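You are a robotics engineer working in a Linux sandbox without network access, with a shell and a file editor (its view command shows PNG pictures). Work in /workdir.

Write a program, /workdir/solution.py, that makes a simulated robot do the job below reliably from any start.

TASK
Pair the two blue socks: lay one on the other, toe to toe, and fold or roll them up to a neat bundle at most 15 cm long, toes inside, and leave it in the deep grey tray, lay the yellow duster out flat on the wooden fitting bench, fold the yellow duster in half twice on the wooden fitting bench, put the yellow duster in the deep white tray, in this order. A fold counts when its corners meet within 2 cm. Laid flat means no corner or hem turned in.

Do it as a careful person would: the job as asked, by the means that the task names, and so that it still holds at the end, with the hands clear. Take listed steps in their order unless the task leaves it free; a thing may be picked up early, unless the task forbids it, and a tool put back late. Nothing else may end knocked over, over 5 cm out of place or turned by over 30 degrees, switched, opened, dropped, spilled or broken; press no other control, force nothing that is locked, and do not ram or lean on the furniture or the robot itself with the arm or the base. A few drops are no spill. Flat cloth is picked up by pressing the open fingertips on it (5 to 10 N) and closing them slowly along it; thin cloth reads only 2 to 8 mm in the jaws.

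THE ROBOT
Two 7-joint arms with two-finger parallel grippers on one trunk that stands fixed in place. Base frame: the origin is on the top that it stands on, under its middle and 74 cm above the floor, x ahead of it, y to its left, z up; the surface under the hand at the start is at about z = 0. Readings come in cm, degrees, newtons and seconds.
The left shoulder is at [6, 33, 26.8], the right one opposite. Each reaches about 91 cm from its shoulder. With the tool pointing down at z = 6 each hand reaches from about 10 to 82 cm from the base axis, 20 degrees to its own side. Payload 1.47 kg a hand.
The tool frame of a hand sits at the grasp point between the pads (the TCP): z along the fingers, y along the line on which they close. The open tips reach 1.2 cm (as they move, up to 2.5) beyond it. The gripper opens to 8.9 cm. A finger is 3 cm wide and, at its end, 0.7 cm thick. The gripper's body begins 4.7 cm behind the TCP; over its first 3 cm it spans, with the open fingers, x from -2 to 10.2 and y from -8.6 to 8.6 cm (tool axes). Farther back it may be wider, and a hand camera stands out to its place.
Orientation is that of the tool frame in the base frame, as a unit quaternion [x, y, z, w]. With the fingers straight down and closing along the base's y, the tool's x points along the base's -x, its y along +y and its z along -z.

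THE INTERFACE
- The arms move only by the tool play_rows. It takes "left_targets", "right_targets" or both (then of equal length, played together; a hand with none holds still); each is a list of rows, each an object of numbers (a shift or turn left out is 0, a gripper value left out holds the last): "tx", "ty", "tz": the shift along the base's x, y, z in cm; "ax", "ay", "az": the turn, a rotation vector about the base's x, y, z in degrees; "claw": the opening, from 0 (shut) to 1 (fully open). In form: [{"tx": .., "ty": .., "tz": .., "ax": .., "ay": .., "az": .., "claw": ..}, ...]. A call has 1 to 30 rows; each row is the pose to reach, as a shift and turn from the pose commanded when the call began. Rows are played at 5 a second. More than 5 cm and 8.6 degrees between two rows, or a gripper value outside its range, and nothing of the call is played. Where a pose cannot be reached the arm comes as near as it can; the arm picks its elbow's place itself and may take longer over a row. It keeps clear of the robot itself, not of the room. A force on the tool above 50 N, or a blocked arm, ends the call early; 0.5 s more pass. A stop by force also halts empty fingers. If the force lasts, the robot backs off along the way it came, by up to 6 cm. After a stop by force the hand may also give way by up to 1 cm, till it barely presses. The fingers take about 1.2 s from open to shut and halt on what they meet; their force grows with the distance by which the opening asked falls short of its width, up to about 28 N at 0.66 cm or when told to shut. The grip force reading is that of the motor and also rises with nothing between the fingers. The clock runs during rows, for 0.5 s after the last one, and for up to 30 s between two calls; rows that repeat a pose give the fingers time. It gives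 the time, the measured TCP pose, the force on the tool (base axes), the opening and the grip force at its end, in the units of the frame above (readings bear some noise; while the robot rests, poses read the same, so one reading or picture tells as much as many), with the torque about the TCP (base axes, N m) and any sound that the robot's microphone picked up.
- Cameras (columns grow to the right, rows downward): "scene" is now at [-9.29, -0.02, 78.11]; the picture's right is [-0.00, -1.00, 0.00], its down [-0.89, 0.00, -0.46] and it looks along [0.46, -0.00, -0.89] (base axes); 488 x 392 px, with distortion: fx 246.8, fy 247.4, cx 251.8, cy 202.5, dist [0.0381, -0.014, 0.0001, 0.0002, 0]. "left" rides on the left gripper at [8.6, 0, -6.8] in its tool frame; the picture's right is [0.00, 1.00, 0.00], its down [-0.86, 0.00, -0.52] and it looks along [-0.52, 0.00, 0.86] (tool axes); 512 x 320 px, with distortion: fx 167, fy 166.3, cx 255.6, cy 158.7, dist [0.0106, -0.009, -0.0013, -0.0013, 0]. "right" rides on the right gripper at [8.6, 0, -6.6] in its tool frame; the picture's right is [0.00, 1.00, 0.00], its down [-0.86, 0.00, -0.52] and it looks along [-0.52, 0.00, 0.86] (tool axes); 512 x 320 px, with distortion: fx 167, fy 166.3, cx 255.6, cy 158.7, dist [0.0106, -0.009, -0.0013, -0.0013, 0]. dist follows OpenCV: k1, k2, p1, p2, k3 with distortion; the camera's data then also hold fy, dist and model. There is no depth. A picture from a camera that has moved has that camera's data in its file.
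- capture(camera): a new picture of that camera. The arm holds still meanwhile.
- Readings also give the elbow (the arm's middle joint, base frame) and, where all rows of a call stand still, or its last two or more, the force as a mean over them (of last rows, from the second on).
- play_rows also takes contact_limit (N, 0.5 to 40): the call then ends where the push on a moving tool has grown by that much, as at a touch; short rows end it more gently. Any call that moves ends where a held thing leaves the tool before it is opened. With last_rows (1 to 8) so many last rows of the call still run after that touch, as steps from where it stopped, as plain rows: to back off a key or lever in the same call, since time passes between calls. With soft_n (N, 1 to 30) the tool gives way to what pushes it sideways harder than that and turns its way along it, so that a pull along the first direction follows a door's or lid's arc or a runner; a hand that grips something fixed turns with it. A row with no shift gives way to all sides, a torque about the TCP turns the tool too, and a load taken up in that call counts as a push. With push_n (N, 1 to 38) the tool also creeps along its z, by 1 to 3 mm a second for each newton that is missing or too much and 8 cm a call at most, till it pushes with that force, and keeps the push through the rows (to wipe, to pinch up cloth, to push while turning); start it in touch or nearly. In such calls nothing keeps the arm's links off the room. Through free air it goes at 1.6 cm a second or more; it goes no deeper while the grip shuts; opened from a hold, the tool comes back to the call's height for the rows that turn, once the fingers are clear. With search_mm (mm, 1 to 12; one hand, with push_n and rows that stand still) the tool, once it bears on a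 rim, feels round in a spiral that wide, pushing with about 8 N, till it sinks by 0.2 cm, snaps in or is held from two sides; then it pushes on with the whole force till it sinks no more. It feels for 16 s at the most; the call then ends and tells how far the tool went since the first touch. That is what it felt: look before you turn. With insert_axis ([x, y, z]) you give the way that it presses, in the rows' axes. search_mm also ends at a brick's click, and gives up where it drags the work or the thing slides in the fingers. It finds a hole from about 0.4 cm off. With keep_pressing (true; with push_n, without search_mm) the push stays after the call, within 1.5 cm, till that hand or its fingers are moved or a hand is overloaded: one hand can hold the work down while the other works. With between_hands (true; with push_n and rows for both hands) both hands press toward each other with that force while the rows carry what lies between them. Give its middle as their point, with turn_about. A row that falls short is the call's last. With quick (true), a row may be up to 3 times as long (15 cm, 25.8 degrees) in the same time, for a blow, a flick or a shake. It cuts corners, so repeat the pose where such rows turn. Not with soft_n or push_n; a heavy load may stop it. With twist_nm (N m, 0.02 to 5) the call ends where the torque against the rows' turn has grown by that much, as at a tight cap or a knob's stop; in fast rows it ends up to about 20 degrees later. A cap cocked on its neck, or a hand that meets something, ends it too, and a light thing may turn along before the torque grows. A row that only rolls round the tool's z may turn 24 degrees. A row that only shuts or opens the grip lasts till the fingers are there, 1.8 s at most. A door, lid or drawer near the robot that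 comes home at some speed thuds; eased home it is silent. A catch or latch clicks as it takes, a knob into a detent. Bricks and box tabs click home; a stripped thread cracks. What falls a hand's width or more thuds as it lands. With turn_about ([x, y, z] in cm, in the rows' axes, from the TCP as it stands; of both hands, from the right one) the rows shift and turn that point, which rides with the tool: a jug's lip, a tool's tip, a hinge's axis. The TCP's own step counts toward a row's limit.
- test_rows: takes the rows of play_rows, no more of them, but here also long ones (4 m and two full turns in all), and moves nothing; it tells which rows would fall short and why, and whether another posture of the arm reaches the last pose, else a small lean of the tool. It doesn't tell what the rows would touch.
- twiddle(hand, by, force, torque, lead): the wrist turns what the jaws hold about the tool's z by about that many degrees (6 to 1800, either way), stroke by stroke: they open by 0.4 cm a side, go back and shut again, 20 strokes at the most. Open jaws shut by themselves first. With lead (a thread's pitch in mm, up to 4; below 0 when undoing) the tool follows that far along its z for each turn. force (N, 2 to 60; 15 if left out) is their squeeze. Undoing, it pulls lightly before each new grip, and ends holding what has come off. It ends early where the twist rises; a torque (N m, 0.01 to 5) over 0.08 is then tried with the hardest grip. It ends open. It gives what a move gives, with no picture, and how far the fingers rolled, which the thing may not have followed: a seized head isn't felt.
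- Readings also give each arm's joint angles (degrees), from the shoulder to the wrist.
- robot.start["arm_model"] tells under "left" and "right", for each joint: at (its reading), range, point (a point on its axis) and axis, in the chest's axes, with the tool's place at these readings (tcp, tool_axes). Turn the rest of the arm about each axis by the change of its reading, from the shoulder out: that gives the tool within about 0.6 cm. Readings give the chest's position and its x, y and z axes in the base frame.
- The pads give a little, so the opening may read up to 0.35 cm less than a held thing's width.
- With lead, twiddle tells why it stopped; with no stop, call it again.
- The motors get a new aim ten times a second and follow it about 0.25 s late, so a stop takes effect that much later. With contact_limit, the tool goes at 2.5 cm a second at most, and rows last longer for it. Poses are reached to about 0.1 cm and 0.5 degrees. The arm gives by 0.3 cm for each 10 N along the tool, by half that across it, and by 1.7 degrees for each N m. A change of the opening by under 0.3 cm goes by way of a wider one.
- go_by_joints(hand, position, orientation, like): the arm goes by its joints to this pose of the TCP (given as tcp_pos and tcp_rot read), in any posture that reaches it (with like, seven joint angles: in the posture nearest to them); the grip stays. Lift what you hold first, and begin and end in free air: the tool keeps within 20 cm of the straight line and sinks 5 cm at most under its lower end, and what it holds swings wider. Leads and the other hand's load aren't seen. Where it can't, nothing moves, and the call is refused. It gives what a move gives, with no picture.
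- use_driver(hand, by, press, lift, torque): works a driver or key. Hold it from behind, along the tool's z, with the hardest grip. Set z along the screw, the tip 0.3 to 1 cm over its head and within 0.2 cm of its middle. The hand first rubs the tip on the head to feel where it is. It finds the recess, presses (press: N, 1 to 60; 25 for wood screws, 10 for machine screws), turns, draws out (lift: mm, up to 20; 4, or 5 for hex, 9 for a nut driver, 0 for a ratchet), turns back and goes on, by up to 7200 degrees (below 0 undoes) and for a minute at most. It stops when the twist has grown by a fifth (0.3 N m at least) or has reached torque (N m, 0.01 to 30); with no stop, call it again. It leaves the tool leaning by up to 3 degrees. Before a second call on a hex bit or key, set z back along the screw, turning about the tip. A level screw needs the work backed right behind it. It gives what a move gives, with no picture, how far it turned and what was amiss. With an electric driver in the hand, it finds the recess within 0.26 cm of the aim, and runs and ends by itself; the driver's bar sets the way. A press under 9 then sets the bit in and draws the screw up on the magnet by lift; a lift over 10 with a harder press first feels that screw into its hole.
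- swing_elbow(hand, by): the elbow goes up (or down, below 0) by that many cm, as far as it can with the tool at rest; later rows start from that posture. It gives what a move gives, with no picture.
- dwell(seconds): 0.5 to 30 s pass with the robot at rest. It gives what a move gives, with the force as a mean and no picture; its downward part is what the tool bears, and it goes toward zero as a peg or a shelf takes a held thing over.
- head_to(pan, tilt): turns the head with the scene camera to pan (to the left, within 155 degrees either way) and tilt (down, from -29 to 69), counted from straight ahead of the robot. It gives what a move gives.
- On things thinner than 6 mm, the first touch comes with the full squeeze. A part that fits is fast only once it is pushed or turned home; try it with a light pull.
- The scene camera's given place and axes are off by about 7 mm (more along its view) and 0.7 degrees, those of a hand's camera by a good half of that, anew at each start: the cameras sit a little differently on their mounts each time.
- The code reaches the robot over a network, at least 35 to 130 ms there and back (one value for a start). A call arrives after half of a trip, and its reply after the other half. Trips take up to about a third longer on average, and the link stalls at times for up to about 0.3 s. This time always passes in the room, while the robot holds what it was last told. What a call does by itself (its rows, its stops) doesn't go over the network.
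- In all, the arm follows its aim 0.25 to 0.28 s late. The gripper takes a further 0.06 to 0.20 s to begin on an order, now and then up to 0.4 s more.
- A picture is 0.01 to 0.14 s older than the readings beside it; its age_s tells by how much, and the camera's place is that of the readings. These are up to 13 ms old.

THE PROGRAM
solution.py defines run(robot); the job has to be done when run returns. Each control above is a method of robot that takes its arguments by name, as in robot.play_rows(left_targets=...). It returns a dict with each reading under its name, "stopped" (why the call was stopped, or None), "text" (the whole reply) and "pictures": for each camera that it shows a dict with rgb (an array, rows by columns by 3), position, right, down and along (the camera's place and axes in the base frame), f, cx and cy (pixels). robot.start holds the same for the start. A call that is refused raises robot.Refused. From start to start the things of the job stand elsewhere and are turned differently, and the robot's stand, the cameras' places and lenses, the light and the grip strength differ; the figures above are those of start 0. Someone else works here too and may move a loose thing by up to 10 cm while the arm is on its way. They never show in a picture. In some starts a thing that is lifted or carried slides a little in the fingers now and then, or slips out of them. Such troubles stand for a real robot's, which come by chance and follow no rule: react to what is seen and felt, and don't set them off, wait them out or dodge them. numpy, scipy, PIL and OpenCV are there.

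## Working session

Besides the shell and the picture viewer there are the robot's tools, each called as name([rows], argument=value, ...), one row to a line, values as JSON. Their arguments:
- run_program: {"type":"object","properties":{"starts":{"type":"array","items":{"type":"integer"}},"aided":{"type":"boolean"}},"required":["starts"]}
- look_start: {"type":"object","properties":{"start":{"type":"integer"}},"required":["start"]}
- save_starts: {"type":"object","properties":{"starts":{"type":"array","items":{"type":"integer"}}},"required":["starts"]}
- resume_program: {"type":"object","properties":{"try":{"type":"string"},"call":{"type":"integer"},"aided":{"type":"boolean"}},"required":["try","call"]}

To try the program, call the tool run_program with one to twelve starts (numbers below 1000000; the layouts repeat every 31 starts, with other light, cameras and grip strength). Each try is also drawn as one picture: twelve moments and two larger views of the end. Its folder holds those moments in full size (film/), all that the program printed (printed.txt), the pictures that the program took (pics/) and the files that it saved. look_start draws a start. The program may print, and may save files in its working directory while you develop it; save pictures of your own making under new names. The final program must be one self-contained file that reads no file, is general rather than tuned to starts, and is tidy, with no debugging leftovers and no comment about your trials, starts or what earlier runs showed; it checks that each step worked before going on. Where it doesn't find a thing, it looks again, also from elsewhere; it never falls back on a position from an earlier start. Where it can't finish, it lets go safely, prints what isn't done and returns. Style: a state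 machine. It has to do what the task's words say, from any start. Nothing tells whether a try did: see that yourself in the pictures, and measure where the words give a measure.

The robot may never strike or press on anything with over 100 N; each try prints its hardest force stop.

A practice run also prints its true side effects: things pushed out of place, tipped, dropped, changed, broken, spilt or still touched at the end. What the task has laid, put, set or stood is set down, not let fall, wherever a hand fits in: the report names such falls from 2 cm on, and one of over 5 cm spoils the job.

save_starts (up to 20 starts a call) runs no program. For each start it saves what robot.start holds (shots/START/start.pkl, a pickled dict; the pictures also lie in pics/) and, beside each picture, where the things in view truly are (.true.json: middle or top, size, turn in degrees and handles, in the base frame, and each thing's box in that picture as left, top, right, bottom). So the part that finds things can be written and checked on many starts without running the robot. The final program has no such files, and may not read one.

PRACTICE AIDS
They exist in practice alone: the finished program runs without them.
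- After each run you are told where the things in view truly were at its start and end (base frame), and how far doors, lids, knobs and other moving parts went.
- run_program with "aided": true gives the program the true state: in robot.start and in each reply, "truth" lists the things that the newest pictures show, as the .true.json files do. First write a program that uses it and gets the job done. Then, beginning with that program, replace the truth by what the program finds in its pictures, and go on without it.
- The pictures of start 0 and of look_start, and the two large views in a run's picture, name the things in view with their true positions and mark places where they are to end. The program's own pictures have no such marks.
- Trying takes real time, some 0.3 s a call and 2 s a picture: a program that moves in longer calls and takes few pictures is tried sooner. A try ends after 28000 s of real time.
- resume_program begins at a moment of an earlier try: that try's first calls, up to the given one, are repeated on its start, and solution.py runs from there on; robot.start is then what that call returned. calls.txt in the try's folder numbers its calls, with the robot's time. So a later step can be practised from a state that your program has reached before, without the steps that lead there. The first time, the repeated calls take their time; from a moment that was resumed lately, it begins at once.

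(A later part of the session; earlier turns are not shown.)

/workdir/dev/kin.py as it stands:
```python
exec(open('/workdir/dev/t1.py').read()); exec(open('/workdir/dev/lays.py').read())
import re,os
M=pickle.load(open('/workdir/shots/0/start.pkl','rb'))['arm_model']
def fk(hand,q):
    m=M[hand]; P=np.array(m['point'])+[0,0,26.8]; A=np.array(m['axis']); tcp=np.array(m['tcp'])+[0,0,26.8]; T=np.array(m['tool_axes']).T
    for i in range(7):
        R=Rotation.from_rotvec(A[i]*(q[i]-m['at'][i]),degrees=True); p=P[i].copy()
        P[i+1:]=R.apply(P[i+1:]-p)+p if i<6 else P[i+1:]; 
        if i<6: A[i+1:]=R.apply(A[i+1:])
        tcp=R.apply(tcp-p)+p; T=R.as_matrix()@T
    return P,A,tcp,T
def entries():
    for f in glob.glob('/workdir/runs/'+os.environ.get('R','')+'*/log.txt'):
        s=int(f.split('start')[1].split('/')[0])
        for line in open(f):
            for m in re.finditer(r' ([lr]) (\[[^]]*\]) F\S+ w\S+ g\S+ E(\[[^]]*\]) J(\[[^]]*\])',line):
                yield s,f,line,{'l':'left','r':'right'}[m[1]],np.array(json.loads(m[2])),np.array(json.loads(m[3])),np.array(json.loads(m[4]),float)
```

```bash
cd /workdir; cat dev/e19.py; cat dev/fake.py; cat dev/lg.sh; cat dev/rep.py
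```

```text
def until_flat(J,r,limit):
    state=J.inspect_duster
    for _ in range(26):
        if state==J.fold_in_half: return True
        if r.t>limit: return False
        try: state=state()
        except Setback: J.put_down(); state=J.inspect_duster
def look(J,tag):
    note(tag); J.shapes=J.find('duster'); return J.shapes[0]
def frame(J):
    sh=J.shapes[0]; v,u=(unit(wrap(sh.box.angle,heading(f),90.)) for f in J.folds); J.folds=[v,u]; return u,v
def now(J,r,h):
    live=r.live; J.arms.picture(h); c=true_corners(r)
    if not hasattr(J,'told'): J.told=1; log('LIVE',[t['own_corners'] for t in live or [] if 'duster' in t['name']] if isinstance(live,list) else live,c.tolist())
    return c
def layers(J,r,order):
    u,v=frame(J); c=true_corners(r)[order]; e=c[1:,:2]-c[0,:2]
    return dict(m=round(float(norm(c[:,None,:2]-c[:,:2]).max()),1),u=(e@u).round(1).tolist(),v=(e@v).round(1).tolist(),z=c[:,2].tolist(),size=J.shapes[0].extent(u).round(1).tolist(),area=round(J.shapes[0].area))
def finger(J,xy,turns,leans=(np.zeros(2),)):
    opts=[]
    for h,t,l in product(HANDS,turns,leans):
        g=unwound(h,Pose(xy,0.,t,l)); opts.append((min(J.room.margin(h,g,alone=True),1)+3*min(J.room.off_rims(g,0.4),0.2)-norm(l)/100-abs(Arm(h,g).roll)/500-norm(J.arms.pose(h).xy-xy)/200-abs(J.arms.pose(h).turn-g.turn)/600,h,g))
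    sc,h,g=best(opts)
    if sc<-1.2: log('NOFINGER',sc); return None,None
    A=J.arms; p=A.pose(h)
    if norm(p.xy-xy)<9 and abs(p.turn-g.turn)<100 and A.opening[h]==0.4: A.glide({h:[replace(g,z=max(p.z,4.))]})
    else: A.travel({h:g},{h:0.4})
    return h,g
def press(A,h,g,top,force=3.5):
    A.glide({h:[replace(g,z=top)]},3.); A.feel({h:replace(g,z=-0.3)},0.4,force)
    return round(Pose.of_tool(*A.measured(h),0.4).z,2),round(float(A.force(h)[2]),1)
def drag(J,r,tag,xy,by,u,v,order,top,force=3.5,z=None,extra=0.):
    note('drag'); A=J.arms; h,g=finger(J,xy,[heading(by)+90,heading(by)-90])
    if not h: return
    c0=true_corners(r)
    if z is None: t=press(A,h,g,top,force); p=A.pose(h).shifted(up=-extra)
    else: p=replace(g,z=z); A.glide({h:[replace(g,z=5.),p]},1.5); t=z
    A.glide({h:[p,p.shifted(by),p.shifted(by)]},0.3); F=A.force(h).round(1).tolist(); A.glide({h:[p.shifted(by,1.),p.shifted(by,5.)]},1.5); c1=now(J,r,h); B=np.array([u,v]).T
    log('DRAG',tag,force,'touch',t,'F',F,'by',(by@B).round(1).tolist(),'moved',((c1-c0)[order,:2]@B).round(1).tolist())
def probes(J,r,order,insets,floor=0.):
    A=J.arms; note('probe'); u,v=frame(J)
    for name,a,b in (('u',u,v),('v',v,u)):
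        c=true_corners(r)[order,:2]; edge=a*(c@a).max()+b*((c@b).max()-2.0)
        h,g=finger(J,edge-a*0.6,[heading(a)+90,heading(a)-90],[a*l for l in (0,10,20)])
        if not h: continue
        A.picture(h); out=[]
        for i in insets:
            p=replace(g,xy=edge-a*(i-0.9)); out.append((i,*press(A,h,p,2.8+floor))); A.glide({h:[replace(p,z=3.2+floor)]},1.5)
        c1=now(J,r,h)[order,:2]; log('PROBE',name,floor,norm(g.lean),((edge-c)@a).round(1).tolist(),out,((edge-c1)@a).round(1).tolist())
def nose(J,r,p,order):
    note('xfer'); A=J.arms; R=J.room; sh=J.shapes[0]; u,v=frame(J); d=-(u+v)/2**.5; tray=R.trays['white']
    corner=u*(sh.end(u)@u)+v*(sh.end(v)@v); size=sh.extent(u); diag=size.sum()/2**.5; hanging=diag-p['bite']
    def path(place,way):
        return [replace(place,xy=place.xy+way*ahead,z=place.z+up,lean=place.lean+(way*p['lean']-place.lean)*k) for ahead,up,k in
                ((hanging-p['back'],hanging+4.5,1),(hanging-p['back'],hanging-2,1),(0.35*hanging,0.5*hanging,0.6),(0,0,0))]
    opts=[]
    for h,side in product(HANDS,(0,180)):
        g=unwound(h,Pose(corner+d*p['bite'],0.,heading(d)+side)); pick=path_score(R,h,g,[g.shifted(up=20)])+10*min(R.off_rims(g,8.8)-.3,0)-abs(Arm(h,g).roll)/300
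        for k,fwd,lean in product(range(4),(0,0.7),(0,10,20)):
            way=unit(tray.angle+45+90*k); place=unwound(h,Pose(tray.centre+way*(fwd+p['bite']-diag/2),0.6+lean/40,heading(way)+side,-way*lean))
            m=R.margin(h,Pose.stacked([R.within_reach(h,q) for q in path(place,way)[:3]]+[place]),alone=True).min()
            opts.append((pick+3*min(m-.5,0)+5*min(R.off_rims(place,p['open'])-.3,0)-lean/30-fwd/3-abs(Arm(h,place).roll)/300,h,g,place,way))
    sc,h,g,place,way=best(opts); log('NOSE',p,round(float(sc),1),norm(place.lean),round(float(R.off_rims(place,p['open'])),1))
    if sc<-8: return False
    g=J.reach_for('duster',sh,{h:g},8.8)[h]; A.glide({h:[replace(g,z=2.6)]},3.); A.feel({h:replace(g,z=-0.3)},0.4,3.5)
    z=Pose.of_tool(*A.measured(h),8.8).z; log('NOSEZ',round(z,2)); g=replace(g,z=max(min(z-0.3,0.15),0.1))
    A.run_jaws({h:[g]*2},None); ws=[*np.linspace(8.8,1.5,14),0,0,0]; A.run_jaws({h:[g]*len(ws)},ws); A.check_hold([h]); log('HELD',A.width(h)); A.picture(h)
    A.glide({h:[g.shifted(d*0.6,2.0),replace(g.shifted(d*0.3*hanging,hanging+3),lean=d*p['lean'])]},1.5)
    P=path(place,way); A.travel({h:P[0]}); A.picture(h); A.glide({h:P[:2]},1.2); A.picture(h); A.glide({h:P[2:]},1.2); A.picture(h)
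    ws=[*np.linspace(1.2,p['open'],8)]; A.run_jaws({h:[place]*len(ws)},ws); A.picture(h)
    back=-place.axes()[2]; A.glide({h:[place.shifted(back[:2]*4,4.),replace(place.shifted(back[:2]*4,10.),lean=np.zeros(2))]},2.)
    J.places['duster']=tray; J.folds=[turned(f,heading(way)-heading(d)) for f in J.folds]
    look(J,'xlook'); log('TRAY1',layers(J,r,order))
    h,g=finger(J,place.xy+way*p['pat'],[heading(way),heading(way)+180],[-way*l for l in (0,10,20)])
    if h: log('PAT',press(A,h,g,5.5)); A.glide({h:[replace(g,z=8.)]},2.); look(J,'xlook'); log('TRAY2',layers(J,r,order))
    return True
def main(r):
    Q=eval(open('/workdir/dev/plan.txt').read())[START%31]; PEEK[0]=False
    J=Job(r); R,J.places['duster']=known_room(); J.room=J.arms.room=R; J.find_tray=lambda n:R.trays[n]
    for h in HANDS: J.arms.straighten(h)
    if not until_flat(J,r,200): return
    flat=true_corners(r); J.fold_in_half(); sh=look(J,'inspect_duster1'); c=true_corners(r)
    v=unit(wrap(sh.box.angle,heading(J.folds[0]),90.)); u=unit(wrap(sh.box.angle,heading(J.second),90.))
    base,tops=np.argsort(norm((c-flat)[:,:2])).reshape(2,2); L4,L1=base[np.argsort(c[base,:2]@u)]; L3,L2=tops[np.argsort(c[tops,:2]@u)]; order=[L1,L2,L3,L4]
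    state=lambda c:np.round([(c[a]-c[b])[:2]@w for a,b in((L2,L1),(L3,L4)) for w in(u,v)],1).tolist()
    log('HALF',state(c))
    for rnd in range(2):
        for a,b,s in ((L2,L1,1),(L3,L4,-1)):
            c=true_corners(r); err=(c[b]-c[a])[:2]+1.1*u+0.15*v
            if norm(err)>0.35: drag(J,r,f'half{s}',c[a,:2]-v*Q['inset']-s*u*(Q['inset']+0.5),err,u,v,[b,a],1.5,Q['force'])
    look(J,'inspect_duster1'); log('HALF',state(true_corners(r)))
    setvar({'HALVED':Q['fold']}); J.fold_in_quarter(); look(J,'inspect_duster2'); log('F2',layers(J,r,order))
    probes(J,r,order,(0.8,1.3,1.8,2.3)); sh=look(J,'inspect_duster2'); log('F2b',layers(J,r,order)); u,v=frame(J)
    c=true_corners(r); top=[t for t in r.truth if 'duster' in t['name']][0]['top_z']
    for kind in Q['quarter']:
        c=true_corners(r); eu=((c[L1]+c[L2]-c[L3]-c[L4])[:2]@u)/2; ev=((c[L1]+c[L2]-c[L3]-c[L4])[:2]@v)/2; big=lambda e:np.sign(e+1e-6)*max(abs(e),0.7)
        if kind=='tube': drag(J,r,kind,sh.end(-u)+u*3.0+v*2.5,u*big(eu),u,v,order,0,z=Q['tubez'])
        if kind=='u': drag(J,r,kind,c[L4,:2]-3*u-3*v,u*big(eu),u,v,order,3.,Q['force'])
        if kind=='v': drag(J,r,kind,c[L4,:2]-3*u-3*v,v*big(ev),u,v,order,3.,Q['force'])
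    look(J,'inspect_duster2'); log('F2c',layers(J,r,order))
    if nose(J,r,Q['nose'],order): probes(J,r,order,(1.2,1.7,2.2),0.4); look(J,'xlook'); log('TRAY3',layers(J,r,order))
exec(open('/workdir/dev/kin.py').read())
class Fake:
    """kinematic stand-in with the min-norm follower"""
    class Refused(Exception): pass
    def __init__(s,start,verbose=True):
        s.start=dict(pickle.load(open(f'/workdir/shots/{start}/start.pkl','rb'))); s.r=dict(s.start); s.verbose=verbose; s.rows=s.swings=0; s.room=None; s.worst={}; s.t=0
    def put(s,hand,J):
        a=Arm.at_joints(hand,J); s.r[hand+'_tcp_pos']=list(a.tip-finger_length(0.)*a.tool[2]); s.r[hand+'_tcp_rot']=list(Rotation.from_matrix(a.tool).inv().as_quat()); s.r[hand+'_joint angles']=list(J)
    def watch(s,hand,Q):
        a=Arm.at_joints(hand,Q)
        for k,x in(('wall',s.room.off_walls(a).min()),('clear',s.room.clearance(a).min()),('range',in_range(Q).min())): s.worst[k]=min(s.worst.get(k,9),round(float(x),1))
    def go_by_joints(s,hand,position,orientation,like):
        if s.verbose: print('swing',hand,np.round(position),np.round(like))
        p=Pose.of_tool(np.array(position),Rotation.from_quat(orientation),0.); q=follow(hand,np.array(like),[p]*3,0.)[-1]
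        Q=sweep(np.array(s.r[hand+'_joint angles']),q); t=Arm.at_joints(hand,Q).tip
        if norm(t[-1]-raised(p.xy,p.z))>0.5: raise s.Refused('out of reach')
        if norm(t-sweep(t[0],t[-1])).max()>22 or t[:,2].min()<min(t[0,2],t[-1,2])-5: raise s.Refused('bow')
        s.watch(hand,Q); s.t+=1+np.abs(Q[-1]-Q[0]).max()/60
        s.put(hand,q); s.swings+=1; return dict(s.r,stopped=None)
    def play_rows(s,**k):
        for hand in HANDS:
            if hand+'_targets' in k:
                T=k[hand+'_targets']; assert len(T)<=30; prev=(np.zeros(3),Rotation.identity()); P=[]
                for t in T:
                    cur=(np.array([t['tx'],t['ty'],t['tz']]),Rotation.from_rotvec([t['ax'],t['ay'],t['az']],degrees=True))
                    assert norm(cur[0]-prev[0])<5 and np.degrees((cur[1]*prev[1].inv()).magnitude())<8.6,(norm(cur[0]-prev[0]),np.degrees((cur[1]*prev[1].inv()).magnitude())); prev=cur
                    P.append(Pose.of_tool(np.array(s.r[hand+'_tcp_pos'])+cur[0],cur[1]*Rotation.from_quat(s.r[hand+'_tcp_rot']),0.))
                Q=follow(hand,np.array(s.r[hand+'_joint angles']),P,0.); s.watch(hand,Q); s.put(hand,Q[-1])
                s.r[hand+'_gripper_width']=max(T[-1]['claw']*OPEN,0.8); s.rows+=len(T)
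        s.t+=0.7+len(T)/5
        return dict(s.r,stopped=None)
    def swing_elbow(s,hand,by):
        q=np.array(s.r[hand+'_joint angles']); a=Arm.at_joints(hand,q); p=a.pose(0.); w=a.swivel(); z=a.elbow[2]+by; s.elbows=getattr(s,'elbows',0)+1
        for _ in range(40):
            w+=2*np.sign(w)*-np.sign(by); S=Arm.at_pose(hand,p,w).joints(); n=follow(hand,S[np.abs(S-q).max(1).argmin()],[p],0.)[0]
            if np.abs(n-q).max()>60: break
            q=n
            if (Arm.at_joints(hand,q).elbow[2]-z)*by>0: break
        s.put(hand,q); return dict(s.r,stopped=None)
#!/bin/bash
# lg.sh START [run]: compact log of the newest run of that start
d=$(ls -d /workdir/runs/${2:-*}_start$1 | tail -1)
sed -E 's/stopped in row//; s/; the c[a-z ]*  r/ r/; s/np.float64//g; s/array//g; s/([0-9]\.[0-9][0-9])[0-9]+/\1/g; s/play_rows/P/; s/the force on the tool changed by as much as was asked[^[]* ([lr]) \[/touch \1 [/' $d/log.txt | cut -c1-${W:-220}
import sys,glob,json,re,numpy as np,os
# rep.py RUN [starts]: one block per start with the true measures at each inspection
run=sys.argv[1]; only=os.environ.get('ONLY','')
dirs=sorted(glob.glob(f'/workdir/runs/{run}_start*'),key=lambda d:int(d.split('start')[1]))
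N=lambda v:np.linalg.norm(v,axis=-1)
for d in dirs:
    s=int(d.split('start')[1])
    if sys.argv[2:] and str(s) not in sys.argv[2:]: continue
    out=[]; blue=[]; yell=None; state=''; t=0
    for line in open(d+'/log.txt'):
        if line.startswith('=='): state=line[3:].strip()
        elif line.startswith('['):
            m=re.search(r' t([\d.]+)',line); t=m[1] if m else t
            if 'capture' in line: blue=[]
        elif line.startswith('     T'):
            c=np.array(json.loads(line[12:line.index(' top')])); top,op=float(line.split()[-3]),float(line.split()[-1])
            if 'T blue' in line: blue.append((c,top))
            else: yell=(c,top,op)
        elif line.startswith('SEEN'):
            seen=eval(line[5:]); sz='+'.join(f'{a}:{b[0]}x{b[1]}'+(f'/{c}' if 'socks' in state and state[-1]>'2' else '') for a,b,c in seen)
            if 'socks' in state and len(blue)==2 and state[-1]!='0' and only!='d':
                a,b=blue[0][0][:,:2],blue[1][0][:,:2]
                if state[-1]=='1':
                    if blue[0][0][:,2].mean()>blue[1][0][:,2].mean(): lo=1
                    else: lo=0
                a,b=blue[lo][0][:,:2],blue[1-lo][0][:,:2]
                o=a[2:].mean(0); w=(a[2]-a[3])/N(a[2]-a[3]); l=np.array([-w[1],w[0]]); l*=np.sign(l@(a[0]+b[0]-2*o)) if state[-1]<'3' else np.sign(-l[0]*w[1]+l[1]*w[0])*hand
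                if state[-1]=='1': hand=np.sign(-l[0]*w[1]+l[1]*w[0])
                f=lambda p:'(%.1f,%.1f)'%((p-o)@l,(p-o)@w)
                x=f'S{state[-1]} {sz}'
                if state[-1]=='1': x+=f' toe{f(b[0]-a[0]+o)} cuff{f(b[2:].mean(0))}'
                else: x+=f' T{f(a[0])}{f(b[0])}'
                if state[-1]>'2': x+=f' H{f(a[1])}'
                out.append(x)
            elif 'duster' in state and yell and only!='s':
                c=yell[0][:,:2]; D=N(c[:,None]-c); k=state[-1]
                if k=='0': out.append(f'D0 {yell[2]}'+(f' {sz}' if yell[2]>.9 else ''))
                elif k=='1': out.append(f'D1 {sz} m'+','.join(f'{x:.1f}' for x in np.sort(D[np.triu_indices(4,1)])[:2]))
                else:
                    if k=='2': order=np.argsort(yell[0][:,2])
                    a=np.radians((ax[1]-ax[2]+45)%90-45+ax[2]); u=np.array([np.cos(a),np.sin(a)]); v=np.array([-u[1],u[0]]); v*=np.sign(v@(c.mean(0)-ax[0])); e=c[order[1:]]-c[order[0]]
                    out.append(f'D{k} {sz} m{D.max():.1f} u'+','.join(f'{x:.1f}' for x in e@u)+' v'+','.join(f'{x:.1f}' for x in e@v)+f' top{yell[1]}')
        elif line.startswith('VAR ') and line[4]=='{':
            v=eval(line[4:]); t_=[]
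            for k,x in v.items():
                if only=='d' and k not in('HALVED','QUARTERED','REDO1','REDO2') or only=='s' and k in('HALVED','QUARTERED','REDO1','REDO2'): continue
                t_.append(k[:4]+':'+(','.join(f'{a[0]}{b}' for a,b in x.items() if a not in('wipe','height','jaws')) if isinstance(x,dict) else str(x)))
            if t_ and not os.environ.get('NOVAR'): out.append('\n   '+' '.join(t_))
        elif line.startswith('FORCED') and only!='s': out.append('FORCED')
        elif line.startswith('AX'): ax=eval(line[3:])
        elif line.startswith('SETBACK'): out.append(f'!{state}: {line[8:70].strip()}')
        elif line.startswith('ROOM') and os.environ.get('ROOM'): out.append(line.strip().replace('np.float64',''))
        elif re.match(r'\w*Error',line): out.append(line.strip()[:90])
    print(s,f'(L{s%31},{t}s)',' | '.join(out))
```

```bash
cd /workdir; for d in runs/031_start*; do echo "$d $(grep -h -E '^(HALF|F2 |F2b|VAR)' $d/log.txt | sed -E 's/np.float64//g; s/.size.*//' | tr -d "'" | tr '\n' ' ' | cut -c1-520)"; done; cat dev/v_raw.py; cat dev/t_f2r.py | head -40
```

```text
runs/031_start403 HALF [1.3, -0.0, 1.6, 2.4] 
runs/031_start404 HALF [0.8, -1.1, 1.1, -0.7] HALF [0.9, -1.1, 1.2, -0.5] VAR {HALVED: {aside: -1}} F2 {m: 5.4, u: [0.9, 0.8, -4.5], v: [-1.2, -0.5, -0.3], z: [0.3, 0.9, 1.4, 5.1],  F2b {m: 5.2, u: [1.0, 1.0, -4.1], v: [-1.1, -0.4, -0.2], z: [0.3, 0.9, 1.4, 5.2],  
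runs/031_start407 HALF [0.7, -0.6, 0.9, -1.1] HALF [0.6, -0.6, 0.7, -1.0] VAR {HALVED: {aside: -1}} F2 {m: 1.9, u: [0.6, 1.6, 0.1], v: [-0.5, -1.1, -0.4], z: [0.3, 0.9, 0.9, 2.2],  F2b {m: 2.1, u: [0.7, 1.8, 0.2], v: [-0.5, -1.0, 0.3], z: [0.3, 0.9, 1.2, 2.3],  
runs/031_start410 HALF [1.3, -1.9, 1.7, -0.1] HALF [1.6, -1.5, 1.8, 0.4] VAR {HALVED: {aside: -1}} F2 {m: 2.1, u: [1.5, 0.7, -0.2], v: [-1.5, -0.8, -0.8], z: [0.3, 1.1, 1.4, 2.0],  F2b {m: 2.0, u: [1.2, 0.6, 0.0], v: [-1.6, -0.7, 0.0], z: [0.3, 1.0, 1.4, 1.9],  
runs/031_start411 
runs/031_start412 HALF [0.5, 0.4, 0.8, 0.6] HALF [0.7, 0.3, 0.8, 0.6] VAR {HALVED: {aside: 1.5}} F2 {m: 2.2, u: [0.6, 2.1, 0.1], v: [0.5, -0.6, -0.9], z: [0.5, 1.1, 1.8, 2.2],  F2b {m: 2.3, u: [0.7, 2.2, -0.1], v: [0.5, -0.6, -0.5], z: [0.5, 1.1, 1.5, 2.2],  
runs/031_start414 HALF [1.0, 0.0, 1.1, 0.3] HALF [1.0, 0.0, 1.1, 0.3] VAR {HALVED: {aside: 1.5}} F2 {m: 1.3, u: [1.1, 1.3, 0.3], v: [-0.1, 0.1, -0.3], z: [0.3, 0.8, 1.8, 2.8],  F2b {m: 1.4, u: [1.1, 1.4, 0.6], v: [0.0, 0.4, 0.5], z: [0.3, 0.8, 1.6, 2.3],  
runs/031_start417 HALF [1.0, -0.4, 1.0, 0.1] HALF [1.0, -0.5, 1.0, 0.1] VAR {HALVED: {aside: 1.5}} F2 {m: 2.9, u: [1.0, 2.4, 0.8], v: [-0.3, -1.7, -2.1], z: [0.6, 1.4, 1.5, 2.1],  F2b {m: 3.2, u: [1.1, 2.6, 1.4], v: [-0.3, -1.8, -1.7], z: [0.5, 1.1, 1.2, 1.9],  
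runs/031_start418 HALF [0.9, 0.4, 0.9, 1.0] HALF [0.9, 0.2, 0.8, 1.0] VAR {HALVED: {aside: 3.5}} F2 {m: 2.4, u: [0.9, 2.2, 0.1], v: [0.4, -0.9, -1.5], z: [0.3, 0.8, 2.3, 2.6],  F2b {m: 2.7, u: [0.9, 2.6, 0.2], v: [0.5, -0.6, -0.9], z: [0.3, 0.8, 1.6, 2.2],  
runs/031_start422 HALF [0.9, 0.1, 0.6, 0.7] HALF [0.9, 0.1, 0.6, 0.7] VAR {HALVED: {aside: 3.5}} F2 {m: 2.1, u: [0.9, 1.6, -0.1], v: [0.3, -1.2, -1.5], z: [0.4, 0.9, 1.8, 2.3],  F2b {m: 2.2, u: [0.9, 1.9, -0.3], v: [0.4, -1.0, -0.9], z: [0.3, 0.9, 1.4, 2.1],  
runs/031_start423 HALF [0.6, 0.1, 1.0, 0.6] HALF [0.6, 0.2, 0.9, 0.6] VAR {HALVED: {aside: 3.5}} F2 {m: 2.3, u: [0.6, 0.6, -1.0], v: [0.2, -0.8, -1.3], z: [0.5, 1.1, 2.0, 2.5],  F2b {m: 1.7, u: [0.7, 0.8, -0.7], v: [0.3, -0.7, -0.6], z: [0.4, 1.0, 1.9, 2.1],  
runs/031_start433 HALF [1.2, 0.1, 1.5, 1.8] HALF [1.2, 0.1, 1.2, 2.0] VAR {HALVED: {aside: 3.5}} F2 {m: 6.2, u: [1.2, 1.0, -4.9], v: [0.0, 0.8, -1.1], z: [0.3, 0.8, 3.4, 3.8],  F2b {m: 7.8, u: [1.4, 3.1, -4.6], v: [0.5, 0.6, -1.0], z: [0.3, 0.5, 1.2, 4.0],  
exec(open('/workdir/dev/t1.py').read())
import os
# v_raw.py cols start:pattern ...: raw pictures
cols=int(sys.argv[1]); ims=[]; sc=float(os.environ.get('S',0.75))
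for a in sys.argv[2:]:
    s,p=a.split(':')
    for f in views(s,p if '*' in p else p+'*',os.environ.get('R','*')):
        v=pv(f); im=cv2.resize(np.clip(v.rgb*float(os.environ.get('G',1)),0,255).astype(np.uint8),None,fx=sc,fy=sc,interpolation=cv2.INTER_AREA); text(im,f'{s} {os.path.basename(f)[:-4]}'); ims.append(im)
tile(ims,cols)
import glob,re,json,sys,numpy as np
np.set_printoptions(precision=1,suppress=True,linewidth=200,sign=' ')
def blocks(pat):
    for f in sorted(glob.glob(f'/workdir/runs/{pat}/log.txt')):
        L=open(f).read().split('\n'); var=''
        for i,l in enumerate(L):
            if l.startswith('VAR'): var=l[4:]
            if l.startswith('== fold_in_quarter'):
                B=[]
                for k in L[i+1:]:
                    B.append(k)
                    if k.startswith('SEEN'): break
                yield f.split('/')[3],var,B
tcp=lambda l:np.array(json.loads(re.search(r' [lr] (\[[^]]*\]) F',l)[1]))
cs=lambda l:np.array(json.loads(re.search(r'(\[\[.*\]\])',l)[1]))
rows=[]
for pat in sys.argv[1:]:
  for name,var,B in blocks(pat):
    if any(b.startswith('SETBACK') for b in B): continue
    T=[cs(b) for b in B if 'T yell' in b]; h=[i for i,b in enumerate(B) if b.startswith('HELD')]
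    if len(T)<2 or not h: continue
    h=h[0]; g=tcp(B[h-1]); nxt=[b for b in B[h:] if 'play_rows' in b]; e=tcp(nxt[0]); a,b=T[0],T[-1]
    moved=np.argsort(-np.linalg.norm((b-a)[:,:2],axis=1)); m,s=moved[:2],moved[2:]
    L4,L3=m[np.argsort(a[m,2])]; L1,L2=s[np.argsort(a[s,2])]
    u=(a[L1]-a[L4])[:2]; W=np.linalg.norm(u); u/=W; v=np.array([-u[1],u[0]]); v*=np.sign((a[L4,:2]-g[:2])@v); F=np.array([u,v]).T
    G=(g[:2]-a[L4,:2])@F; E=(e[:2]-a[L1,:2])@F
    q=lambda c,i,j:(c[i]-c[j])[:2]@F
    mm=np.linalg.norm(b[:,None,:2]-b[:,:2],axis=-1).max()
    print(name[:3]+name[9:].rjust(4),'as',(re.search(r"aside': ([-.0-9]*)",var) or [0,'  '])[1].rjust(3),'W%.1f'%W,'s',q(a,L2,L1),q(a,L3,L4),'G',G,'E',E,'slide',(b[L1]-a[L1])[:2]@F,'L2',q(b,L2,L1),'L3',q(b,L3,L1),'L4',q(b,L4,L1),'z',b[[L3,L4],2],'m%.1f'%mm,B[h][5:])
```

```bash
cd /workdir; ls runs/031_start403/views | tr '\n' ' '; cat dev/v_q.py; cat dev/kin.py; cat dev/base.py
```

```text
007_left_inspect_duster0.pkl 010_left_drag_duster.pkl 019_left_inspect_duster0.pkl 023_left_spread_duster.pkl 024_right_spread_duster.pkl 039_right_inspect_duster0.pkl 044_left_fold_in_half.pkl 045_right_fold_in_half.pkl 057_left_inspect_duster1.pkl exec(open('/workdir/dev/t1.py').read())
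import os
exec(open('/workdir/dev/v_socks.py').read().split("if __name__")[0].split('\n',1)[1])
# v_q.py starts: each fold 2 as a row: before, the close-ups, after
ims=[]; run=os.environ.get('R','*'); pat=os.environ.get('P','fold_in_quarter'); n=int(os.environ.get('N',3))
def over(f):
    v=pv(f); sh=cloth_in(v,is_yellow,v.position[:2]); half=17 if sh[0].area>330 else 12
    im,px=top(v,sh[0].box.centre,half,z=0.8,cell=half/100)
    for c in truth_after(f,'yell'):
        for j,p in enumerate(c): cv2.circle(im,px(p),2,[(255,0,0),(0,255,0),(0,0,255),(0,0,0)][j],-1)
    text(im,f'{s} {os.path.basename(f)[:3]}'); return im[:200,:200]
for a in sys.argv[1:]:
    s=a.split(':')[0]; fs=views(s,'*',run); idx=[i for i,f in enumerate(fs) if pat in f and pat not in fs[i-1]]
    for k,i in enumerate(idx):
        if ':' in a and k!=int(a.split(':')[1]): continue
        j=i
        while j<len(fs) and pat in fs[j]: j+=1
        row=[over([f for f in fs[:i] if 'inspect' in f][-1])]+[np.clip(pv(f).rgb[70:270,141:371],0,255).astype(np.uint8) for f in (fs[i+1:j] if 'quarter' in pat else [fs[i+1]]+fs[j-2:j])[:n]]
        row+=[np.zeros((200,230,3),np.uint8)]*(n+1-len(row))+[over(fs[j]) if j<len(fs) else np.zeros((200,200,3),np.uint8)]; ims.append(np.hstack(row))
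tile(ims,1 if len(ims)<5 else 2)
exec(open('/workdir/dev/t1.py').read()); exec(open('/workdir/dev/lays.py').read())
import re,os
M=pickle.load(open('/workdir/shots/0/start.pkl','rb'))['arm_model']
def fk(hand,q):
    m=M[hand]; P=np.array(m['point'])+[0,0,26.8]; A=np.array(m['axis']); tcp=np.array(m['tcp'])+[0,0,26.8]; T=np.array(m['tool_axes']).T
    for i in range(7):
        R=Rotation.from_rotvec(A[i]*(q[i]-m['at'][i]),degrees=True); p=P[i].copy()
        P[i+1:]=R.apply(P[i+1:]-p)+p if i<6 else P[i+1:]; 
        if i<6: A[i+1:]=R.apply(A[i+1:])
        tcp=R.apply(tcp-p)+p; T=R.as_matrix()@T
    return P,A,tcp,T
def entries():
    for f in glob.glob('/workdir/runs/'+os.environ.get('R','')+'*/log.txt'):
        s=int(f.split('start')[1].split('/')[0])
        for line in open(f):
            for m in re.finditer(r' ([lr]) (\[[^]]*\]) F\S+ w\S+ g\S+ E(\[[^]]*\]) J(\[[^]]*\])',line):
                yield s,f,line,{'l':'left','r':'right'}[m[1]],np.array(json.loads(m[2])),np.array(json.loads(m[3])),np.array(json.loads(m[4]),float)
import time, os, pickle
import numpy as np, cv2
from scipy.spatial.transform import Rotation as Rot
np.set_printoptions(precision=2, suppress=True, linewidth=160)
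DOWN = Rot.from_quat([0,1,0,0])
LOG=[]
def log(*a):
    with open('log.txt','a') as f: print(*a,file=f)
def down(yaw=0.0, tilt=None):
    r = Rot.from_euler('z', yaw, degrees=True) * DOWN
    return r if tilt is None else Rot.from_rotvec(tilt, degrees=True) * r
class Bot:
    def __init__(s, robot):
        s.r = robot; s.last = robot.start; s.t0=time.time(); s.n=0
    def pos(s,h): return np.array(s.last[h+'_tcp_pos'],float)
    def rot(s,h): return Rot.from_quat(s.last[h+'_tcp_rot'])
    def call(s,name,**k):
        t=time.time(); r=getattr(s.r,name)(**k); s.n+=1
        if 'left_tcp_pos' in r: s.last=r
        hs=[h for h in('left','right') if h+'_targets' in k or k.get('hand')==h]
        log(f"[{s.n}] {name} real {time.time()-t:.1f} sim {r.get('time_s')} {(r.get('stopped') or '')[:70]} {' '.join(r.get('pictures',{}))}", *[f"{h} {r.get(h+'_tcp_pos')} F{r.get(h+'_ft_force')} w{r.get(h+'_gripper_width')} g{r.get(h+'_gripper_force')}" for h in hs])
        return r
    def rows(s,h,path):
        p0,r0=s.pos(h),s.rot(h); out=[]
        for p,r,c in path:
            d=p-p0; a=(r*r0.inv()).as_rotvec(degrees=True)
            row=dict(tx=d[0],ty=d[1],tz=d[2],ax=a[0],ay=a[1],az=a[2])
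            if c is not None: row['claw']=float(c)
            out.append({k:float(v) for k,v in row.items()})
        return out
    def line(s,h,p=None,r=None,claw=None,step=4.0,n=None,frm=None):
        p0,r0=frm or (s.pos(h),s.rot(h))
        p=p0 if p is None else np.array(p,float); r=r0 if r is None else r
        a=(r*r0.inv()).as_rotvec(degrees=True)
        n=n or int(max(1,np.ceil(np.linalg.norm(p-p0)/step),np.ceil(np.linalg.norm(a)/8)))
        return [(p0+(p-p0)*k/n,Rot.from_rotvec(a*k/n,degrees=True)*r0,claw) for k in range(1,n+1)]
    def play(s,left=None,right=None,**k):
        n=max(len(left or []),len(right or []))
        for i in range(0,n,30):
            a={}
            for h,p in(('left',left),('right',right)):
                if p:
                    p=p+[p[-1]]*(n-len(p)); a[h+'_targets']=s.rows(h,p[i:i+30])
            r=s.call('play_rows',**a,**k)
        return r
    def move(s,h,p=None,r=None,claw=None,step=4.0,**k):
        return s.play(**{h:s.line(h,p,r,claw,step)},**k)
    def via(s,h,pts,step=4.0,claw=None,**k):
        cur=(s.pos(h),s.rot(h)); path=[]
        for q in pts:
            p,r=q if isinstance(q,tuple) else (q,None)
            path+=s.line(h,p,r,claw,step,frm=cur); cur=path[-1][:2]
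        return s.play(**{h:path},**k)
    def claw(s,h,c0,c1,n,**k):
        return s.play(**{h:[(s.pos(h),s.rot(h),c) for c in np.linspace(c0,c1,n+1)[1:]]},**k)
    def snap(s,cam):
        r=s.call('capture',camera=cam)
        for t in r.get('truth',[]) if isinstance(r.get('truth'),list) else []:
            if 'own_corners' in t: log('     T',t['name'][:4],t['own_corners'],'top',t['top_z'],'open',t['lies_open'])
        s.lastT=r.get('truth'); return r['pictures'][cam]
def tip(w):
    s=0.6448-(8.89-w)/11
    return 1.2+5.5*np.sqrt(1-s*s)-4.204

def which(robot): return int(os.getcwd().split('start')[-1].split('_')[0])
def U(a): return np.array([np.cos(np.radians(a)),np.sin(np.radians(a)),0])
def pose(t,yaw,lean=0,to=0,w=0.4):
    """fingertips at t, pointing lean degrees toward heading to"""
    r=down(yaw,np.cross([0,0,-1],U(to))*lean)
    return (np.array(t,float)-r.apply([0,0,tip(w)]),r)
def path(b,h,pts,step=4.0,claw=None):
    cur=(b.pos(h),b.rot(h)); out=[]
    for q in pts:
        out+=b.line(h,q[0],q[1],claw,step,frm=cur); cur=out[-1][:2]
    return out
def go(b,step=4.0,claw=None,**hands):
    n=len(next(iter(hands.values()))); cur={h:(b.pos(h),b.rot(h)) for h in hands}; out={h:[] for h in hands}
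    for i in range(n):
        m=max(len(b.line(h,*hands[h][i],step=step,frm=cur[h])) for h in hands)
        for h in hands:
            out[h]+=b.line(h,*hands[h][i],claw,n=m,frm=cur[h]); cur[h]=hands[h][i]
    r=b.play(**out)
    if r['stopped']: raise RuntimeError(r['stopped'])
def pinch(b,w=3.5,top=0.6,n=3,F=7,touch=True,**hands):
    go(b,4.5,w/8.89,**{h:[pose(np.r_[xy,top+5],yaw,w=w),pose(np.r_[xy,top+0.5],yaw,w=w)] for h,(xy,yaw) in hands.items()})
    P={}
    for h,(xy,yaw) in hands.items():
        z0=0.3
        if touch:
            b.play(**{h:b.line(h,*pose(np.r_[xy,-0.4],yaw,w=w),step=0.5)},contact_limit=3)
            z0=b.pos(h)[2]-tip(w); log('surface',z0)
        P[h]=[pose(np.r_[xy,z0-0.03*F],yaw,w=ww)+(ww/8.89,) for ww in ([] if touch else [w,w])+list(np.linspace(w,0,n+1)[1:])]
    b.play(**P)
def release(b,hs,w=3.0,up=10,back=(0,0)):
    P={}
    for h in hs:
        p,r=b.pos(h),b.rot(h); q=p+np.r_[back,3]
        P[h]=[(p,r,w/8.89)]+b.line(h,q,n=2)+b.line(h,q+[0,0,up-3],n=2,frm=(q,r))
    b.play(**P)
def look(b,h,xy,yaw=-90,z=26):
    r=Rot.from_euler('z',yaw,degrees=True)*down(0,[0,20,0])
    b.move(h,np.r_[xy,z]+U(yaw)*5,r,claw=1,step=4.8); return b.snap(h)
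def truth(b,name):
    r=b.call('dwell',seconds=0.5) if False else b.lastT
    return [np.array(t['own_corners']) for t in r if name in t['name'] and 'own_corners' in t]
def ang(v): return np.degrees(np.arctan2(v[1],v[0]))
def wrap(a,c=0,per=360): return (a-c+per/2)%per-per/2+c
def pin(b,h,xy,close,w=3.0,lean=0,to=0,F=7,top=0.6,near=-100,z0=0.25):
    yaw=wrap(close-90,near,180); ex=1.2*np.sin(np.radians(lean))
    def P(z,ww): return pose(np.r_[xy[:2],z+ex],yaw,lean,to,w=ww)
    go(b,4.5,w/8.89,**{h:[P(top+5,w),P(top+0.4,w)]})
    b.play(**{h:[P(z0-0.03*F,w)+(w/8.89,)]*2+[P(z0-0.03*F,0.5)+(0,)]})
    return yaw
```

```bash
cd /workdir; ls runs/031_start407/views | tr '\n' ' '; cat dev/t1.py; R=031 S=1 python dev/v_raw.py 3 '407:*duster1*' '407:*quarter*' '407:*duster2*' '407:*probe*'
```

```text
007_left_inspect_duster0.pkl 010_left_drag_duster.pkl 019_left_inspect_duster0.pkl 023_left_spread_duster.pkl 024_right_spread_duster.pkl 038_left_inspect_duster0.pkl 042_left_fold_in_half.pkl 043_right_fold_in_half.pkl 056_right_inspect_duster1.pkl 063_right_drag.pkl 070_right_drag.pkl 077_right_drag.pkl 084_right_drag.pkl 087_right_inspect_duster1.pkl 090_right_fold_in_quarter.pkl 100_right_inspect_duster2.pkl 103_right_probe.pkl 116_right_probe.pkl 118_right_probe.pkl 131_right_probe.pkl 134_right_inspect_duster2.pkl 141_right_drag.pkl 146_right_drag.pkl 152_right_drag.pkl 155_right_inspect_duster2.pkl 158_right_xfer.pkl 163_right_xfer.pkl 167_right_xfer.pkl 169_right_xfer.pkl 171_right_xfer.pkl 173_right_xfer.pkl 177_right_xlook.pkl 185_right_xlook.pkl 188_right_probe.pkl 198_right_probe.pkl 200_right_probe.pkl 210_right_probe.pkl 213_right_xlook.pkl import sys,json,glob; 
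src=''.join(open(f).read() for f in sorted(glob.glob('/workdir/src/[a-y]_*.py'))); exec(src)
np.set_printoptions(precision=2,suppress=True,linewidth=160)
def loadv(f):
    p=json.load(open(f[:-4]+'.json')); p['rgb']=cv2.imread(f)[:,:,::-1].copy(); return View(p)
def top(view,centre,half=20,z=0.3,cell=0.1):
    g=Grid(centre,half,cell); c,seen=view.from_above(g,z); im=np.clip(c-4,0,255).astype(np.uint8)[::-1,::-1].copy()
    im[~seen[::-1,::-1]]//=2
    n=im.shape[0]-1
    px=lambda p:(int(round(n-(p[1]-g.origin[1])/cell)),int(round(n-(p[0]-g.origin[0])/cell)))
    return im,px
def tile(ims,cols,out='/workdir/view/a.png'):
    h=max(i.shape[0] for i in ims); w=max(i.shape[1] for i in ims)
    ims=[np.pad(i,((0,h-i.shape[0]),(0,w-i.shape[1]),(0,0))) for i in ims]
    while len(ims)%cols: ims.append(np.zeros_like(ims[0]))
    cv2.imwrite(out,np.vstack([np.hstack(ims[i:i+cols]) for i in range(0,len(ims),cols)])[:,:,::-1])
def text(im,t,p=(3,12),c=(255,0,0)): cv2.putText(im,t,p,0,0.42,c,1,cv2.LINE_AA)
def show_duster(v,around,half=21,cell=0.1):
    sh=cloth_in(v,is_yellow,around)
    if not sh: return top(v,around,half,cell=cell)[0]
    s=sh[0]; im,px=top(v,s.box.centre,half,cell=cell)
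    for c in s.corners():
        cv2.circle(im,px(c.xy),2,(255,0,0),-1); text(im,f'{c.quality():.2f} {c.angle:.0f}',(px(c.xy)[0]-30,px(c.xy)[1]-5),(0,0,160))
    text(im,f'{s.area:.0f} {s.whole}'); return im
import pickle
def pv(f):
    d=pickle.load(open(f,'rb')); v=View.__new__(View); v.__dict__.update(d); v.rgb=v.rgb.astype(np.float32); v.blocked=np.unpackbits(d['blocked'])[:v.rgb.shape[0]*v.rgb.shape[1]].reshape(v.rgb.shape[:2])>0; return v
def views(start,pat,run='*'):
    d=sorted(glob.glob(f'/workdir/runs/{run}_start{start}'))[-1]; return sorted(glob.glob(f'{d}/views/{pat}.pkl'))
```

View /workdir/view/a.png

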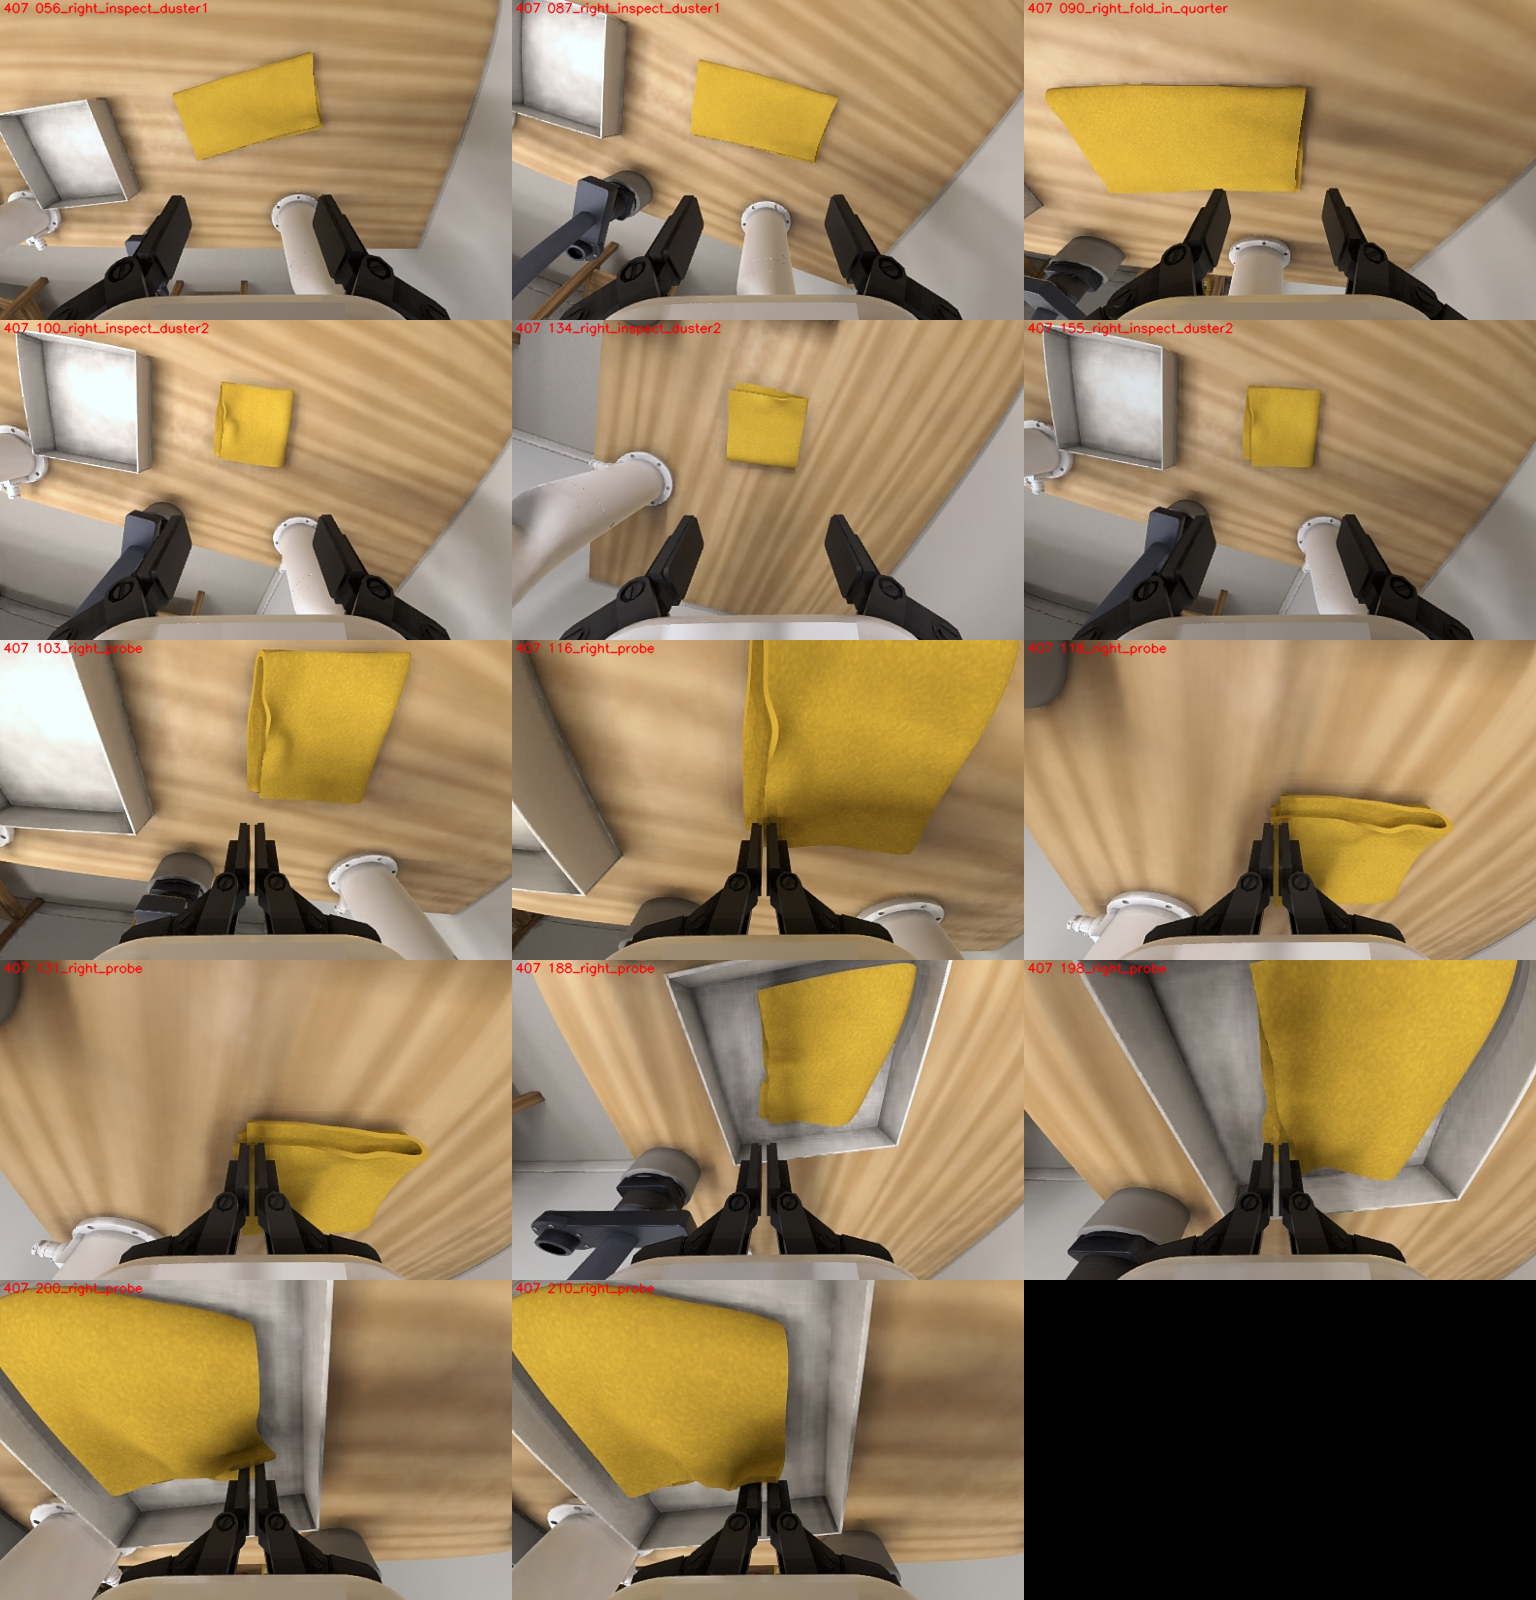

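```bash
cd /workdir; grep -h LIVE runs/031_start4{07,14}/log.txt | cut -c1-300; for s in 404 407 410 412 414 417 418 422 423 433; do echo $s L$((s%31)) $(grep -n -E '^\[[0-9]+\] capture|^(F2 |HALF)' runs/031_start$s/log.txt | sed -E 's/^[0-9]+://' | awk '/^\[/{c=$1" "$4" "$5} /^(F2|HALF)/{printf "%s@%s; ",$1,c}'); done; sed -n '1,3p;80,100p' runs/031_start414/calls.txt | cut -c1-150; cat dev/v_socks.py | head -20
```

```text
LIVE [[[20.0, -9.4, 1.3], [28.9, -35.2, 2.3], [28.1, -36.4, 0.3], [19.7, -10.1, 0.3]]] [[20.0, -9.4, 1.3], [28.9, -35.2, 2.3], [28.1, -36.4, 0.3], [19.7, -10.1, 0.3]]
LIVE [[[53.7, -5.7, 0.3], [53.7, -5.2, 2.3], [53.9, -4.3, 1.6], [53.5, -4.6, 0.8]]] [[53.7, -5.7, 0.3], [53.7, -5.2, 2.3], [53.9, -4.3, 1.6], [53.5, -4.6, 0.8]]
404 L1 HALF@[76] t left; HALF@[107] t left; F2@[120] t left;
407 L4 HALF@[56] t right; HALF@[87] t right; F2@[100] t right;
410 L7 HALF@[78] t left; HALF@[111] t right; F2@[124] t right;
412 L9 HALF@[56] t right; HALF@[87] t right; F2@[100] t right;
414 L11 HALF@[89] t left; HALF@[91] t left; F2@[106] t right;
417 L14 HALF@[75] t right; HALF@[91] t right; F2@[105] t left;
418 L15 HALF@[77] t left; HALF@[95] t right; F2@[108] t right;
422 L19 HALF@[57] t right; HALF@[73] t right; F2@[86] t right;
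423 L20 HALF@[58] t right; HALF@[89] t right; F2@[102] t right;
433 L30 HALF@[76] t left; HALF@[94] t right; F2@[107] t right;
1 1.6 s play_rows
2 2.5 s go_by_joints
3 3.7 s play_rows
80 194.9 s play_rows
81 195.9 s play_rows
82 200.0 s play_rows
83 204.2 s play_rows
84 212.2 s play_rows
85 213.7 s play_rows
86 216.5 s play_rows
87 219.1 s go_by_joints
88 221.8 s go_by_joints
89 221.9 s capture
90 223.4 s go_by_joints
91 223.5 s capture
92 225.0 s play_rows
93 227.7 s go_by_joints
94 229.6 s go_by_joints
95 232.2 s go_by_joints
96 232.2 s capture
97 234.4 s play_rows
98 236.1 s play_rows
99 237.3 s play_rows
100 242.0 s play_rows
exec(open('/workdir/dev/t1.py').read())
import os,re
# v_socks.py cols pattern starts...: overview pictures of the socks with true marks
def truth_after(f,key='blue'):
    d=os.path.dirname(os.path.dirname(f)); n=int(os.path.basename(f)[:3]); out=[]; on=False
    for line in open(d+'/log.txt'):
        if line.startswith('['): on=line.startswith(f'[{n}] ')
        elif on and line.startswith('     T '+key): out.append(np.array(json.loads(line[12:line.index(' top')])))
    return out
if __name__=='__main__':
  cols=int(sys.argv[1]); ims=[]; half=float(os.environ.get('H',14)); key=os.environ.get('K','blue')
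  for s in sys.argv[3:]:
    for f in sum([views(s,p,os.environ.get('R','*')) for p in sys.argv[2].split(',')],[]):
        v=pv(f); b=os.path.basename(f)[:-4].split('_')
        if b[1]=='scene' or v.position[2]<30: continue
        sh=cloth_in(v,is_blue if key=='blue' else is_yellow,v.position[:2])
        if not sh or norm(sh[0].centre-v.position[:2])>26: continue
        im,px=top(v,sh[0].box.centre,half,z=1.5 if key=='blue' else 0.5,cell=half/125); im=np.clip(im*(1.5 if key=='blue' else 1.0),0,255).astype(np.uint8)
        for k,c in enumerate(truth_after(f,key)):
            for j,p in enumerate(c): cv2.circle(im,px(p),3,[(255,0,0),(0,255,0),(255,255,0) if key=='blue' else (0,0,255),(255,255,0) if key=='blue' else (0,0,0)][j],1 if k else -1)
```

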